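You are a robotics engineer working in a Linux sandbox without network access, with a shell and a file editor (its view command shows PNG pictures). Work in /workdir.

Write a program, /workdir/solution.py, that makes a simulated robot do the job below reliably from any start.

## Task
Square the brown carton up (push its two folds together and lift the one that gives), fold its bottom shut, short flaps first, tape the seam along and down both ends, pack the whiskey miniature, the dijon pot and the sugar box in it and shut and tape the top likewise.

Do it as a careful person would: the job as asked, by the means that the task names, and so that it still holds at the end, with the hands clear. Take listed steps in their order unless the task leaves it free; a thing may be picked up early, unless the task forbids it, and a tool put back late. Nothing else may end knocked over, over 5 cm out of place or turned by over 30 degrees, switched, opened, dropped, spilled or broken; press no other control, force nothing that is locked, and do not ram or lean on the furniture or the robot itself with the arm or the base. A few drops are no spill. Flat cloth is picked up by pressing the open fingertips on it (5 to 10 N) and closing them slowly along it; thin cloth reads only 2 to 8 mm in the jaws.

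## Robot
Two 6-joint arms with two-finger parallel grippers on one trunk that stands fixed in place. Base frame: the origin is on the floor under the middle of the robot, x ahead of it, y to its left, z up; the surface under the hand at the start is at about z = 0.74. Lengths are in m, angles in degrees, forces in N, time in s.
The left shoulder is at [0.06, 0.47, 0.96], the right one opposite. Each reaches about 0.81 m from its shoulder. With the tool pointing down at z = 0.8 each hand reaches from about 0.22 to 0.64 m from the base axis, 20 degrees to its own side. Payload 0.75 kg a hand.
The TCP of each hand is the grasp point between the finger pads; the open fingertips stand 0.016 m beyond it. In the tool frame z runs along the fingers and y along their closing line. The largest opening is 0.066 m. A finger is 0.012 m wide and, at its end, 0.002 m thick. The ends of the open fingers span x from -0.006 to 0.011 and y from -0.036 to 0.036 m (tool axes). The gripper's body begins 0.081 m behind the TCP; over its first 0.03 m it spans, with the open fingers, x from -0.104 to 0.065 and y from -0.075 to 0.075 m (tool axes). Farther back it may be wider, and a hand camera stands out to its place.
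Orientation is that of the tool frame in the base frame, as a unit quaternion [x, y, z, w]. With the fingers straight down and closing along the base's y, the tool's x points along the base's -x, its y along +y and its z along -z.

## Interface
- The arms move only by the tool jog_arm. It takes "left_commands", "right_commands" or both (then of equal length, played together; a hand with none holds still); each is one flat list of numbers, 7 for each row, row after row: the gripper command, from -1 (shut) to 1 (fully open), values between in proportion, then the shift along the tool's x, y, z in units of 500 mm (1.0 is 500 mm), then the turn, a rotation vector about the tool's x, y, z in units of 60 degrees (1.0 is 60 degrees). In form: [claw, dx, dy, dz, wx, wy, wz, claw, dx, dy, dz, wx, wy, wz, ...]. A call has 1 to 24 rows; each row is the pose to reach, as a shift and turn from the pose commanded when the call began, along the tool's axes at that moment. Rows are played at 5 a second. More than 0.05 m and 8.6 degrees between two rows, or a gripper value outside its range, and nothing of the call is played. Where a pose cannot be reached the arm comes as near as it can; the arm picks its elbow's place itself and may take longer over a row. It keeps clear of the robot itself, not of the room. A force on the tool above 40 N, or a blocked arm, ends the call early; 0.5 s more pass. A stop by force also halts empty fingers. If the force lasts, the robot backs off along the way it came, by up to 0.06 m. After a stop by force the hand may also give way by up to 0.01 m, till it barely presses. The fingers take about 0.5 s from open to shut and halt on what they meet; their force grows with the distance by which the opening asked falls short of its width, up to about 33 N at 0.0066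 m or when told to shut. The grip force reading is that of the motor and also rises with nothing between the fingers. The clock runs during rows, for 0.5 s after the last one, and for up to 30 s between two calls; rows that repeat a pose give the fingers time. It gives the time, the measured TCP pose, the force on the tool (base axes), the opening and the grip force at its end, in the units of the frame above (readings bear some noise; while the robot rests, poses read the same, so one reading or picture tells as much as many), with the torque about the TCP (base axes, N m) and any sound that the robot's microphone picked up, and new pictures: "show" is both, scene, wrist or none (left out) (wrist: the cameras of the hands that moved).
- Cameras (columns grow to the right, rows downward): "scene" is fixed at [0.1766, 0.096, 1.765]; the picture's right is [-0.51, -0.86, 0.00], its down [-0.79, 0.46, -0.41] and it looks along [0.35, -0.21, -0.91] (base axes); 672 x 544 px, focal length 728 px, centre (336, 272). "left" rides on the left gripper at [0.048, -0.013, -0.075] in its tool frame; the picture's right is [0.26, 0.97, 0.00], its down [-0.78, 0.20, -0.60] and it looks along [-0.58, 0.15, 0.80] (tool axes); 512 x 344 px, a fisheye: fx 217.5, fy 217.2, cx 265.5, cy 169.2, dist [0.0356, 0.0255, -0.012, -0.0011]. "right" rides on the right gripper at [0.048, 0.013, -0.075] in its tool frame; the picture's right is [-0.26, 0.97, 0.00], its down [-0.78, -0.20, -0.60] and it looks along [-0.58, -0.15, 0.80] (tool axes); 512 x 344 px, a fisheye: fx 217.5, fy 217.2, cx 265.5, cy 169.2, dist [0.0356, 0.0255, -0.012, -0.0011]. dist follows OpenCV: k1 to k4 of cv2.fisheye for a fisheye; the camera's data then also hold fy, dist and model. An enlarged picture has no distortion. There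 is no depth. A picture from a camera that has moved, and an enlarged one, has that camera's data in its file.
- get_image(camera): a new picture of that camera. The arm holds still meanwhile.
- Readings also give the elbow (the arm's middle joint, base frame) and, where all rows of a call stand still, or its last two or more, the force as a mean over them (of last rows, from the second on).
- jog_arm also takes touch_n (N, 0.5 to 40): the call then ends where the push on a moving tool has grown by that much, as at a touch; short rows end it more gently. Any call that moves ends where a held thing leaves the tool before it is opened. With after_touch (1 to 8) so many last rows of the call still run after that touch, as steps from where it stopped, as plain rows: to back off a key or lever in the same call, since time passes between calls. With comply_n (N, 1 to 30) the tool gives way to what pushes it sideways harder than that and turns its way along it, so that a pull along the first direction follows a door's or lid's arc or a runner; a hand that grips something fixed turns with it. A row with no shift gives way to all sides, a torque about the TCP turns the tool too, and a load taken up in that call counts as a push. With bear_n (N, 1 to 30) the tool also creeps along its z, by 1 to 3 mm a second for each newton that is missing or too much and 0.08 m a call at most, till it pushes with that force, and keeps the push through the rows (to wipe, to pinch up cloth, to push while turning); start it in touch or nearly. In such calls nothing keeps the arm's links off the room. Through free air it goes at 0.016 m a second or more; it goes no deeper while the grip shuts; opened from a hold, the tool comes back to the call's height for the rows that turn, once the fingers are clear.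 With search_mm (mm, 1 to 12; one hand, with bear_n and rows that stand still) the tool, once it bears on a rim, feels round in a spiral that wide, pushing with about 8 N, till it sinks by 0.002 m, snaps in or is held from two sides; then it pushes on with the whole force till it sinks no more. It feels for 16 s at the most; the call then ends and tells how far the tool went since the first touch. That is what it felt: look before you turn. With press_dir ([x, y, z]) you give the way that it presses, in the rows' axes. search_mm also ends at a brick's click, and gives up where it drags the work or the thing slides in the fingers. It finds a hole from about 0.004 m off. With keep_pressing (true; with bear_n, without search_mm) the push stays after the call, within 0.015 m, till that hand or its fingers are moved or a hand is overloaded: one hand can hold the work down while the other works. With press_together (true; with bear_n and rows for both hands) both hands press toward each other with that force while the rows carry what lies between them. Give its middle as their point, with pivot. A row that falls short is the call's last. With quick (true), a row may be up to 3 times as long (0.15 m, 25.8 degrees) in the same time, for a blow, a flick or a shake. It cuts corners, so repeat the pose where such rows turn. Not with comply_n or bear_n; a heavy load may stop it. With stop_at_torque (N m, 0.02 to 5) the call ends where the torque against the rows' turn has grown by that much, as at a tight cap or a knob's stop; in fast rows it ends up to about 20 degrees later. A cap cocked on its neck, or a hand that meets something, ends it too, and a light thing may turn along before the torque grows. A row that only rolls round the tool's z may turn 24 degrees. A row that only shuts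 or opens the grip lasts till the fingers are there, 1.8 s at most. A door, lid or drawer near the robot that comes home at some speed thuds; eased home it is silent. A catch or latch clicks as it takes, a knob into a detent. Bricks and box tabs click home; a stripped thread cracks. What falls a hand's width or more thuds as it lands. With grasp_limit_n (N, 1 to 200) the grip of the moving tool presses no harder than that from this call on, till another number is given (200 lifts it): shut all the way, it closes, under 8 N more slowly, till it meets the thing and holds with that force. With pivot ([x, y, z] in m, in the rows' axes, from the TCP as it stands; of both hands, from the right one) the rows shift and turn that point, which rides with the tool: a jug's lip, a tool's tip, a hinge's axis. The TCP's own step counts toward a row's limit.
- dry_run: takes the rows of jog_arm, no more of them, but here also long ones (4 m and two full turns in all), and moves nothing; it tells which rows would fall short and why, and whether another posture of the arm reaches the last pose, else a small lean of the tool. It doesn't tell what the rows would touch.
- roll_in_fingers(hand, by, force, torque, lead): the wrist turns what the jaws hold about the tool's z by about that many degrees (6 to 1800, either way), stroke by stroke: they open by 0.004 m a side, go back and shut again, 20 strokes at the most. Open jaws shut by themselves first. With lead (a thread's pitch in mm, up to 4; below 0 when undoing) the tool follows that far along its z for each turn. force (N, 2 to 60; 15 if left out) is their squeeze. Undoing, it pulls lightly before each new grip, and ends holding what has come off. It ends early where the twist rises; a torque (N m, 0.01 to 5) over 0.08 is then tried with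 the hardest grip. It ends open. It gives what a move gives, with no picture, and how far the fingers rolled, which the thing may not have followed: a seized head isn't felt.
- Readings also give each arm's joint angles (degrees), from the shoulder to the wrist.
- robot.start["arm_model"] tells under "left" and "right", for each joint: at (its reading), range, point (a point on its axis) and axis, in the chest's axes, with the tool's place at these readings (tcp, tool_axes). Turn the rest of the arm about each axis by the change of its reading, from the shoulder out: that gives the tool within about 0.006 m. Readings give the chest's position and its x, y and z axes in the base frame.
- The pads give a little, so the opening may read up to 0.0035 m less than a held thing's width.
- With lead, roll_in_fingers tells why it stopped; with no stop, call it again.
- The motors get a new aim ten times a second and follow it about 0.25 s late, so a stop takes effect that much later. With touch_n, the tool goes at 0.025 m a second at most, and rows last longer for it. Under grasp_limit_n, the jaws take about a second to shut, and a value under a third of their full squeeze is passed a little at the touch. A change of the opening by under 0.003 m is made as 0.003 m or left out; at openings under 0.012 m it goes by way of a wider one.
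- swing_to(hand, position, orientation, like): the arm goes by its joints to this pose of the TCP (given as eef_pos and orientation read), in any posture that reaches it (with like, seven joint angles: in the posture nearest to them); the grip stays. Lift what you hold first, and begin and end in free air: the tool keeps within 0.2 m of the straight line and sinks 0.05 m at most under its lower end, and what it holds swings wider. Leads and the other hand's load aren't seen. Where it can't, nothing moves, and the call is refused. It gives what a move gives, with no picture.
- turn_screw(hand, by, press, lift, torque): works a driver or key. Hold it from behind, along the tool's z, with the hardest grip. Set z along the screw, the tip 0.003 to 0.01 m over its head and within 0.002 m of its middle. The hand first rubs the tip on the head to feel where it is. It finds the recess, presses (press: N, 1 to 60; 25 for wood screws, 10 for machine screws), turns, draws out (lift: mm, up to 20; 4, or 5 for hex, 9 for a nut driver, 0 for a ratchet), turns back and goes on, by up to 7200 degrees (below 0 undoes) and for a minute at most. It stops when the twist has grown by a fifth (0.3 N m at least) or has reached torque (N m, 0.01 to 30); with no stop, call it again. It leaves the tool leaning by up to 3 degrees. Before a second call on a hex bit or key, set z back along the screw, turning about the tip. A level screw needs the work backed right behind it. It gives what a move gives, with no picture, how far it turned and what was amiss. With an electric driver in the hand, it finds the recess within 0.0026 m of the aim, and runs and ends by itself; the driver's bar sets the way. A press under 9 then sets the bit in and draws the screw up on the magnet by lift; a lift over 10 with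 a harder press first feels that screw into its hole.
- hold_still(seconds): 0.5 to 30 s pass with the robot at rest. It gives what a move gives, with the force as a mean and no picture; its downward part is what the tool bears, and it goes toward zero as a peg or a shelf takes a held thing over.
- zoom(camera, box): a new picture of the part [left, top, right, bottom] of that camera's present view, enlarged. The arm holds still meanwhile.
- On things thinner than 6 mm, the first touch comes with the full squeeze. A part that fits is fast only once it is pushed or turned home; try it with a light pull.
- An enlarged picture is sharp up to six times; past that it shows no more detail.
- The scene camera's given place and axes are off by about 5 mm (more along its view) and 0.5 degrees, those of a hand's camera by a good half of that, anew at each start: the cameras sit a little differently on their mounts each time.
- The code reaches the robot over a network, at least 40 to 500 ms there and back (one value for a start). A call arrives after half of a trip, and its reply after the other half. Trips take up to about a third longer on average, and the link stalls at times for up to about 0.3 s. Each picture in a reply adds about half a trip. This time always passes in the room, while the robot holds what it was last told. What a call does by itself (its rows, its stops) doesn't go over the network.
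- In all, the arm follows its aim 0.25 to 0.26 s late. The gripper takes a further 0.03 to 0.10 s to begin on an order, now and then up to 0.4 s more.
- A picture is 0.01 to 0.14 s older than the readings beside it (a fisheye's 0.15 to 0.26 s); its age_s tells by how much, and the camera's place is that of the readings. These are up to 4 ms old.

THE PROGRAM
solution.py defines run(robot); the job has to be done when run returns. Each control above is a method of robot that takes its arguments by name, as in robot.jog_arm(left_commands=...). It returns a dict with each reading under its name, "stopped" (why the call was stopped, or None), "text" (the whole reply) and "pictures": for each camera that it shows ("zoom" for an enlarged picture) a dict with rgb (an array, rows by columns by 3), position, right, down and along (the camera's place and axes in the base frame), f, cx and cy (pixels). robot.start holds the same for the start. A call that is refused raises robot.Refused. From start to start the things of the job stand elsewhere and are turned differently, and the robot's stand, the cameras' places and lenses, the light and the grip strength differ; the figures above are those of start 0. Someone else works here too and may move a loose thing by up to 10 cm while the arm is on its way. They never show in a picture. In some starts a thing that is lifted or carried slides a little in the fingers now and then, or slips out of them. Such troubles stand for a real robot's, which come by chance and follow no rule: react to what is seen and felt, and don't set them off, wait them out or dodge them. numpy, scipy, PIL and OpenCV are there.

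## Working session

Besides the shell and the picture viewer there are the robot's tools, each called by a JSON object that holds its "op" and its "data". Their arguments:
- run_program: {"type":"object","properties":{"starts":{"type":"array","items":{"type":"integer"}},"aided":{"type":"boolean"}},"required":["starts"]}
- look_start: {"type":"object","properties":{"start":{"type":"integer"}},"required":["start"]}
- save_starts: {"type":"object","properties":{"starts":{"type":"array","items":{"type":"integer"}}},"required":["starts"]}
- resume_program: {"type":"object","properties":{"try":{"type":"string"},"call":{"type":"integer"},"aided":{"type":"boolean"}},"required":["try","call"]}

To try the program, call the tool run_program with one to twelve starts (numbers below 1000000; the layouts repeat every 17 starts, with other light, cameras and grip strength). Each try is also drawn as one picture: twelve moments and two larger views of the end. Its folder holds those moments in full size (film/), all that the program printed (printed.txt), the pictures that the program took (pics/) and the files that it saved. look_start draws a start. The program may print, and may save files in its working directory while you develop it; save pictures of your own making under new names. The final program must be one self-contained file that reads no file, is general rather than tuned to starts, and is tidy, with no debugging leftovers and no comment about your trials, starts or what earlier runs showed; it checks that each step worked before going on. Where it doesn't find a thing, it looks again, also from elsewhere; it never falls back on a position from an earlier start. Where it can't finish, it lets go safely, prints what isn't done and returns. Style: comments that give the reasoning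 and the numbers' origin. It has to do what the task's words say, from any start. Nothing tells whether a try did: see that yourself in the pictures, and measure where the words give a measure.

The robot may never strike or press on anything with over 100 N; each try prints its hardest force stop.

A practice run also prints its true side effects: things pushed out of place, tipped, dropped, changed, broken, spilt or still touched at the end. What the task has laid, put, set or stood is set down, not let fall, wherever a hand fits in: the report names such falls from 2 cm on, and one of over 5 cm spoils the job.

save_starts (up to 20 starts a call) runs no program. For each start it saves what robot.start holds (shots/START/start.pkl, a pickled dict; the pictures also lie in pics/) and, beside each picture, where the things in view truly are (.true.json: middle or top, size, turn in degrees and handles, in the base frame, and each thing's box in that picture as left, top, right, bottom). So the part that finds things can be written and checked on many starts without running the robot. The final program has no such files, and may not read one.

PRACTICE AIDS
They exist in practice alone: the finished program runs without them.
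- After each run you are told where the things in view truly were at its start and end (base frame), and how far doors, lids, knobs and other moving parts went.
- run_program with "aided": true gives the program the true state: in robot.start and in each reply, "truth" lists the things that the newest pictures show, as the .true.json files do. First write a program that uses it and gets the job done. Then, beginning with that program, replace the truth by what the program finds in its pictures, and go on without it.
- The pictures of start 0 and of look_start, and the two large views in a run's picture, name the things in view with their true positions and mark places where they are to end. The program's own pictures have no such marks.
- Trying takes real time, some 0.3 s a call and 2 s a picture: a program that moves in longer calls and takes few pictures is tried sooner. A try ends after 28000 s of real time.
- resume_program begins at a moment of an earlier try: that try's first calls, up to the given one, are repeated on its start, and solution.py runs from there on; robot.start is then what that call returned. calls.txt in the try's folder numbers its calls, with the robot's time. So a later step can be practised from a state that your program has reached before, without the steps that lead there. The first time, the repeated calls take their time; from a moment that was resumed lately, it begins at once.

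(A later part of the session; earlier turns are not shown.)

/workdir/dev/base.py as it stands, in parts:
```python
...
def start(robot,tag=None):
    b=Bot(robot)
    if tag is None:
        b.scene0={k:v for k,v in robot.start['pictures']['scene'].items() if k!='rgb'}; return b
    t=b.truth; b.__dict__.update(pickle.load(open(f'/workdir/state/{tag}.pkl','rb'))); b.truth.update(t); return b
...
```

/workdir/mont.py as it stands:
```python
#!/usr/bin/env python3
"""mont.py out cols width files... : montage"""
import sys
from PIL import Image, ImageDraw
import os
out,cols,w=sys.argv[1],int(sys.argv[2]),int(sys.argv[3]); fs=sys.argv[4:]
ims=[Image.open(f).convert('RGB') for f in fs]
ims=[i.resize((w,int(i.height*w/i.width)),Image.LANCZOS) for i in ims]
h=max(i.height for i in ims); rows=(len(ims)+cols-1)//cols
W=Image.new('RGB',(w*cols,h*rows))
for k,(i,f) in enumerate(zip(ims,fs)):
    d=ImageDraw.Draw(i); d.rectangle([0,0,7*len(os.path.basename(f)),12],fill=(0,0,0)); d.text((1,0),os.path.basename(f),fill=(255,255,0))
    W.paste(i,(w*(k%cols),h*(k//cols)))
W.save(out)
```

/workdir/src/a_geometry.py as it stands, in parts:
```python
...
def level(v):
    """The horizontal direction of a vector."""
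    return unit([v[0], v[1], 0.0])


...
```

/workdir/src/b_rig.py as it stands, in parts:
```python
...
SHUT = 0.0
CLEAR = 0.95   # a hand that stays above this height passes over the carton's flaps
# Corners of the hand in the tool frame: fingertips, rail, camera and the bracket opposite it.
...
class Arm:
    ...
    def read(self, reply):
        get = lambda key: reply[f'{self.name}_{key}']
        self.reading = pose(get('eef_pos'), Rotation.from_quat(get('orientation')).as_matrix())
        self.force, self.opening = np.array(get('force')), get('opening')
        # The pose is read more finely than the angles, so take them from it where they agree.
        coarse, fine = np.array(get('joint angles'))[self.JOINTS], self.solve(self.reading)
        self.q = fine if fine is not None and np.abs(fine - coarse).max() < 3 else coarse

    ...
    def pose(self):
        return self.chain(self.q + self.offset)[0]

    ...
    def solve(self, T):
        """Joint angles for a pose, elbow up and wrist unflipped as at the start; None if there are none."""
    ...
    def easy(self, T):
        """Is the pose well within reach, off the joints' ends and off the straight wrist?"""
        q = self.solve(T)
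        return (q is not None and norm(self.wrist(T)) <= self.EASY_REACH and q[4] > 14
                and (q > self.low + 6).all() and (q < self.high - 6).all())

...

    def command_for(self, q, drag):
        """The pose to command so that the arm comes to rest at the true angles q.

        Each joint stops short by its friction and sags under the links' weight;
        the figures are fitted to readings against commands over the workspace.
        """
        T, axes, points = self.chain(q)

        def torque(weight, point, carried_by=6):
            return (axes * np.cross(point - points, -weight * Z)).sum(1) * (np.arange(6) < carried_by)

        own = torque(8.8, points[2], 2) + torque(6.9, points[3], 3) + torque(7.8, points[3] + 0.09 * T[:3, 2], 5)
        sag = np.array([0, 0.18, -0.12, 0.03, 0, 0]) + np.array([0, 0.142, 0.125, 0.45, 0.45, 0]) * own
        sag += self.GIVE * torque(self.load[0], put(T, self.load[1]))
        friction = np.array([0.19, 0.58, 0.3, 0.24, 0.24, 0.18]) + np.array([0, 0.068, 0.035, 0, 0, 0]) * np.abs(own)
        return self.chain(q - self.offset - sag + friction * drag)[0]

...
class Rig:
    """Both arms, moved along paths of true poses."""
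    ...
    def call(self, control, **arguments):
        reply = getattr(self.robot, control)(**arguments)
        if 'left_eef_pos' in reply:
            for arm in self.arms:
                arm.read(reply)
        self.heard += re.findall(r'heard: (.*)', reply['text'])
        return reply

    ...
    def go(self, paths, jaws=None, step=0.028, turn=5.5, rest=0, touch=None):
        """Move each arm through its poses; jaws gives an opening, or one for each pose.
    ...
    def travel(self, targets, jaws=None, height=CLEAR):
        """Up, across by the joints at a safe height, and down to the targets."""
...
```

View /workdir/start0/pics/000_scene.png

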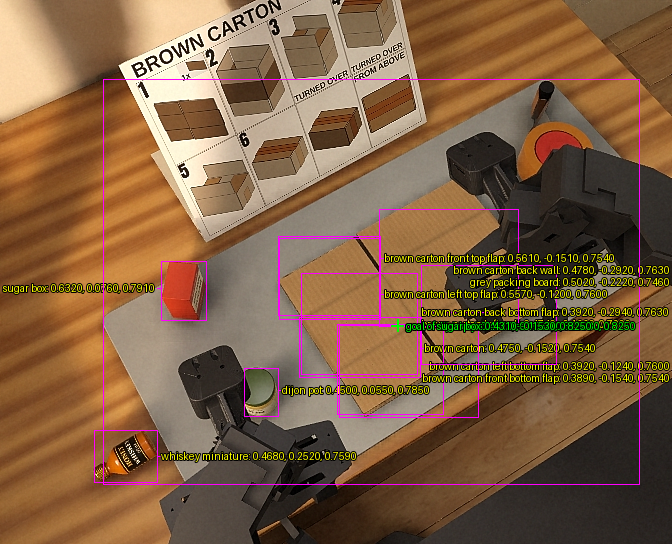

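```bash
cd /workdir; cat > dev/shim.py <<'E'


# ===================== development shim (not part of the final file) =====================
import pickle, os, sys, time, traceback
np.set_printoptions(precision=3, suppress=True, linewidth=170)
class Spy:
    def __init__(s, robot):
        s.r = robot; s.start = robot.start; s.Refused = robot.Refused; s.truth = {}; s.fresh = {}; s.n = 0; s.note(robot.start)
    def note(s, r):
        if 'time_s' in r: s.time = r['time_s']
        if r.get('truth'):
            s.fresh = {t['name'].replace('brown carton ', ''): t for t in r['truth']}; s.truth.update(s.fresh)
        s.last = r
    def __getattr__(s, name):
        f = getattr(s.r, name)
        def g(**kw):
            r = f(**kw); s.n += 1; s.note(r)
            if r.get('stopped') and 'as was asked' not in r['stopped']: print('  [stop]', s.n, r['stopped'][:110])
            return r
        return g
    def angles(s):
        return ' '.join(sorted(k.replace(' flap', '').replace(' bottom', 'B').replace(' top', 'T').replace(' wall', 'W') + f'={t["now"]:.0f}' for k, t in s.fresh.items() if 'now' in t))
E
cat > build.sh <<'E'
#!/bin/bash
# build.sh [exp]  : solution.py = parts (+ shim + experiment)
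cd /workdir
if [ -z "$1" ]; then cat src/*.py > solution.py; else cat src/*.py dev/shim.py dev/$1.py > solution.py; fi
python3 -m py_compile solution.py && wc -l solution.py
E
chmod +x build.sh
python3 - <<'E'
import re
p='/workdir/src/b_rig.py'; s=open(p).read()
s=s.replace('''    def command_for(self, q, drag):''','''    def viewing(self, target, eye, across):
        """The pose that puts the hand's camera at eye, with the target clear of the fingers.

        The camera looks 36 degrees inward, at the fingertips; the free half of
        its picture is centred 15 degrees off the fingers' direction.
        """
        R = aim(np.subtract(target, eye), across) @ rot(Y, 15)
        return pose(eye - R @ CAMERA, R)

    def command_for(self, q, drag):''')
s=s.replace("CLEAR = 0.95 ","CAMERA = np.array([0.048, 0, -0.075])  # in the tool frame\nCLEAR = 0.95 ")
open(p,'w').write(s)
E
cat > dev/survey.py <<'E'
def run(robot):
    spy=Spy(robot); rig=Rig(spy); L,R=rig.arms; out=[]
    def shot(cam,tag):
        r=rig.call('get_image',camera=cam); a=L if cam=='left' else R
        out.append(dict(tag=tag,cam=cam,pic=r['pictures'][cam],q=a.q.copy(),reading=a.reading.copy(),truth=dict(spy.fresh)))
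    rig.go({L:pose([0.25,0.65,1.1],rot(Z,20)@DOWN),R:pose([0.25,-0.75,1.1],rot(Z,-30)@DOWN)})
    shot('scene','scene'); T=dict(spy.truth)
    c=np.array(T['back wall']['centre'])+[0,0.07,0]
    for a in (L,R):
        for k,(side,back,spin,h) in enumerate(((0.10,0.05,0,0.30),(0.16,-0.03,60,0.28),(0.06,0.12,-45,0.26),(0.22,0.10,20,0.30))):
            eye=c+a.out*side-X*back+Z*h
            for n in range(40):
                P=a.viewing(c,eye,rot(Z,spin*-a.out[1])@Y)
                if a.easy(P): break
                eye=eye+level(a.shoulder-eye)*0.015
            if not a.easy(P): print('not easy',a.name,k,a.solve(P)); continue
            rig.travel({a:P},height=0.90); shot(a.name,'flat')
        if a is L:
            for n in ('whiskey miniature','dijon pot','sugar box'):
                p=np.array(T[n]['centre']); rad=level(p-L.shoulder)
                for h in (0.23,):
                    eye=p+Z*h-rad*0.05
                    for i in range(40):
                        P=L.viewing(p,eye,np.cross(Z,rad))
                        if L.easy(P): break
                        eye=eye-rad*0.01
                    rig.travel({L:P},height=0.88); shot('left',n)
            rig.travel({L:pose([0.25,0.65,1.1],rot(Z,20)@DOWN)})
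    p=np.array(T['red tape gun']['centre']); rad=level(p-R.shoulder)
    rig.travel({R:R.viewing(p,p+Z*0.28-X*0.07,Y)},height=0.88); shot('right','gun')
    rig.travel({R:R.viewing(p,p+Z*0.26+Y*0.05,X)},height=0.88); shot('right','gun')
    key=f"{T['back wall']['centre'][0]:.3f}_{robot.start['pictures']['scene']['position'][1]:.3f}"
    os.makedirs('/workdir/state/survey',exist_ok=True)
    pickle.dump(dict(start={k:v for k,v in robot.start.items() if k!='pictures'},shots=out,truth=dict(spy.truth)),open(f'/workdir/state/survey/{key}.pkl','wb'))
    print(key,spy.n,spy.time)
E
./build.sh survey; python3 - <<'E'
import json,glob
for n in range(17):
    t={x['name']:x for x in json.load(open(f'/workdir/shots/{n}/pics/000_scene.true.json'))['things']}
    j=json.load(open(f'/workdir/shots/{n}/pics/000_scene.json'))
    b=t['grey packing board']
    print(n,b['centre'],b.get('yaw'),[round(v,2) for v in j['position']],round(j['f']),[(k[:2],v['centre'],v.get('tilt')) for k,v in t.items() if k[:3] in('whi','dij','sug')])
print(list(t))
print(t['sugar box'],t['whiskey miniature'],t['dijon pot'],sep='\n')
E
```

```text
669 solution.py
0 [0.502, -0.222, 0.746] -89.0 [0.18, 0.1, 1.76] 728 [('wh', [0.468, 0.252, 0.759], 91), ('di', [0.45, 0.055, 0.785], 0), ('su', [0.632, 0.076, 0.791], 0)]
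1 [0.447, -0.165, 0.746] -90.0 [0.15, -0.05, 1.78] 717 [('wh', [0.373, 0.244, 0.792], 0), ('di', [0.385, 0.088, 0.785], 0), ('su', [0.597, 0.137, 0.791], 0)]
2 [0.347, -0.157, 0.746] -90.0 [0.04, 0.09, 1.75] 700 [('wh', [0.225, 0.2, 0.792], 0), ('di', [0.394, 0.209, 0.785], 0), ('su', [0.505, 0.086, 0.791], 0)]
3 [0.456, -0.164, 0.746] -90.0 [0.08, 0.02, 1.7] 715 [('wh', [0.369, 0.152, 0.792], 0), ('di', [0.506, 0.079, 0.785], 0), ('su', [0.588, 0.176, 0.791], 0)]
4 [0.397, -0.115, 0.746] -90.0 [0.1, 0.17, 2.07] 747 [('wh', [0.306, 0.244, 0.792], 0), ('di', [0.391, 0.164, 0.785], 0), ('su', [0.478, 0.257, 0.791], 0)]
5 [0.497, -0.1, 0.746] -90.0 [0.28, -0.01, 1.78] 611 [('wh', [0.428, 0.197, 0.792], 0), ('di', [0.527, 0.25, 0.785], 0), ('su', [0.621, 0.118, 0.791], 0)]
6 [0.352, -0.238, 0.746] -91.0 [0.11, -0.11, 1.78] 747 [('wh', [0.273, -0.007, 0.792], 0), ('di', [0.397, 0.154, 0.785], 0), ('su', [0.425, -0.04, 0.791], 0)]
7 [0.397, -0.265, 0.746] -90.0 [-0.0, -0.38, 2.05] 747 [('wh', [0.413, 0.083, 0.792], 0), ('di', [0.268, 0.078, 0.785], 0), ('su', [0.512, 0.064, 0.791], 0)]
8 [0.347, -0.265, 0.746] -90.0 [0.01, -0.06, 1.73] 708 [('wh', [0.347, -0.01, 0.792], 0), ('di', [0.386, 0.108, 0.785], 0), ('su', [0.504, -0.025, 0.791], 0)]
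9 [0.453, -0.227, 0.746] -90.0 [0.09, 0.07, 2.1] 747 [('wh', [0.345, 0.157, 0.792], 0), ('di', [0.476, 0.256, 0.766], 91), ('su', [0.598, 0.102, 0.791], 0)]
10 [0.452, -0.224, 0.746] -91.0 [0.09, 0.06, 2.1] 747 [('wh', [0.51, 0.194, 0.792], 0), ('di', [0.492, 0.11, 0.785], 0), ('su', [0.616, 0.108, 0.791], 0)]
11 [0.35, -0.21, 0.746] -90.0 [-0.04, 0.14, 2.05] 747 [('wh', [0.27, 0.003, 0.792], 0), ('di', [0.251, 0.136, 0.785], 0), ('su', [0.518, 0.074, 0.791], 0)]
12 [0.497, -0.215, 0.746] -90.0 [0.15, 0.28, 1.91] 543 [('wh', [0.542, 0.191, 0.792], 0), ('di', [0.492, -0.005, 0.785], 0), ('su', [0.574, 0.012, 0.791], 0)]
13 [0.5, -0.172, 0.746] -90.0 [0.15, -0.68, 1.44] 747 [('wh', [0.367, 0.146, 0.792], 0), ('di', [0.506, 0.102, 0.785], 0), ('su', [0.648, 0.17, 0.791], 0)]
14 [0.349, -0.31, 0.746] -89.0 [-0.01, -0.07, 1.74] 747 [('wh', [0.314, -0.007, 0.792], 0), ('di', [0.338, 0.137, 0.778], 17), ('su', [0.49, -0.057, 0.791], 0)]
15 [0.395, -0.184, 0.746] -90.0 [0.09, -0.15, 1.69] 634 [('wh', [0.381, 0.102, 0.792], 0), ('di', [0.406, 0.03, 0.785], 0), ('su', [0.528, 0.006, 0.791], 0)]
16 [0.347, -0.265, 0.746] -90.0 [0.14, -0.2, 1.77] 638 [('wh', [0.315, 0.219, 0.759], 91), ('di', [0.239, -0.009, 0.785], 0), ('su', [0.479, -0.018, 0.791], 0)]
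['brown carton', 'whiskey miniature', 'brown carton inside', 'dijon pot', 'sugar box', 'brown carton back top flap', 'brown carton left wall', 'brown carton left top flap', 'brown carton back wall', 'brown carton left bottom flap', 'brown carton front top flap', 'grey packing board', 'brown carton front bottom flap', 'carton leaflet', 'brown carton back bottom flap', 'red tape gun']
{'name': 'sugar box', 'centre': [0.479, -0.018, 0.791], 'size': [0.056, 0.04, 0.078], 'yaw': -65.0, 'tilt': 0, 'foot_top_z': [0.752, 0.83], 'box': [295, 146, 331, 187]}
{'name': 'whiskey miniature', 'centre': [0.315, 0.219, 0.759], 'size': [0.04, 0.04, 0.08], 'yaw': 180.0, 'tilt': 91, 'foot_top_z': [0.731, 0.788], 'box': [119, 192, 171, 227]}
{'name': 'dijon pot', 'centre': [0.239, -0.009, 0.785], 'size': [0.052, 0.052, 0.066], 'yaw': 82.0, 'tilt': 0, 'foot_top_z': [0.752, 0.818], 'box': [229, 279, 266, 318]}
```

{"op": "run_program", "data": {"starts": [17], "aided": true}}

```text
start 17: the program ran to its end; ended at 114 s after 79 calls; force stops 0; side effects: none; picture: runs/054_start17/film.png
truly, at the start (base frame, m): whiskey miniature middle [0.468, 0.252, 0.759], turned 3.0 degrees; brown carton inside top [0.43, -0.153, 0.825], turned -89.0 degrees; dijon pot middle [0.45, 0.055, 0.785], turned -140.0 degrees; sugar box middle [0.632, 0.076, 0.791], turned 143.0 degrees; brown carton front bottom flap middle [0.389, -0.154, 0.754], turned to 0.0 degrees (shut 90.0, open 0.0); brown carton left bottom flap middle [0.392, -0.124, 0.76], turned to 0.0 degrees (shut 90.0, open 0.0); brown carton back bottom flap middle [0.392, -0.294, 0.763], turned to 0.0 degrees (shut 90.0, open 0.0); brown carton left wall middle [0.474, -0.122, 0.76], turned to 2.0 degrees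 (shut 90.0, open 0.0); brown carton back wall middle [0.478, -0.292, 0.763], turned to 178.0 degrees (shut 90.0, open 0.0); grey packing board middle [0.502, -0.222, 0.746], turned -89.0 degrees; brown carton left top flap middle [0.557, -0.121, 0.76], turned to 0.0 degrees (shut 90.0, open 0.0); brown carton front top flap middle [0.561, -0.151, 0.754], turned to 0.0 degrees (shut 90.0, open 0.0); brown carton back top flap middle [0.564, -0.291, 0.763], turned to 0.0 degrees (shut 90.0, open 0.0); red tape gun middle [0.507, -0.537, 0.781], turned 1.0 degrees
truly, at the end (base frame, m): brown carton middle [0.475, -0.153, 0.754], turned -89.0 degrees; whiskey miniature middle [0.468, 0.252, 0.759], turned 3.0 degrees; brown carton inside top [0.43, -0.153, 0.825], turned -89.0 degrees; dijon pot middle [0.45, 0.055, 0.785], turned -140.0 degrees; sugar box middle [0.632, 0.076, 0.791], turned 143.0 degrees; red tape gun middle [0.507, -0.537, 0.781], turned 1.0 degrees; brown carton right wall middle [0.479, -0.323, 0.756], turned to 2.0 degrees (shut 90.0, open 0.0); brown carton right top flap middle [0.561, -0.321, 0.756], turned to -0.0 degrees (shut 90.0, open 0.0); brown carton back wall middle [0.478, -0.292, 0.763], turned to 178.0 degrees (shut 90.0, open 0.0); brown carton right bottom flap middle [0.396, -0.324, 0.756], turned to -0.0 degrees (shut 90.0, open 0.0); brown carton back top flap middle [0.564, -0.291, 0.763], turned to 0.0 degrees (shut 90.0, open 0.0); brown carton back bottom flap middle [0.392, -0.294, 0.763], turned to 0.0 degrees (shut 90.0, open 0.0); grey packing board middle [0.502, -0.222, 0.746], turned -89.0 degrees; brown carton front top flap middle [0.561, -0.151, 0.754], turned to 0.0 degrees (shut 90.0, open 0.0); brown carton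 front bottom flap middle [0.389, -0.154, 0.754], turned to 0.0 degrees (shut 90.0, open 0.0)
truly, parts that move: brown carton front bottom flap turns from 90 (shut) to 0 (open) degrees: 0 at the start, 0 to 0 on the way, 0 at the end; brown carton left bottom flap turns from 90 (shut) to 0 (open) degrees: 0 at the start, 0 to 0 on the way, 0 at the end; brown carton back bottom flap turns from 90 (shut) to 0 (open) degrees: 0 at the start, 0 to 0 on the way, 0 at the end; brown carton left wall turns from 90 (shut) to 0 (open) degrees: 2 at the start, 2 to 2 on the way, 2 at the end; brown carton back wall turns from 90 (shut) to 0 (open) degrees: 178 at the start, 178 to 178 on the way, 178 at the end; brown carton left top flap turns from 90 (shut) to 0 (open) degrees: 0 at the start, 0 to 0 on the way, 0 at the end; brown carton front top flap turns from 90 (shut) to 0 (open) degrees: 0 at the start, 0 to 0 on the way, 0 at the end; brown carton back top flap turns from 90 (shut) to 0 (open) degrees: 0 at the start, 0 to 0 on the way, 0 at the end
0.478_0.020 79 113.1
```

```bash
cd /workdir; cat runs/054_start17/printed.txt; ls runs/054_start17/pics/*.png | wc -l; python3 mont.py v/a.png 4 400 $(ls runs/054_start17/pics/*.png | tail -14)
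```

```text
0.478_0.020 79 113.1
17
```

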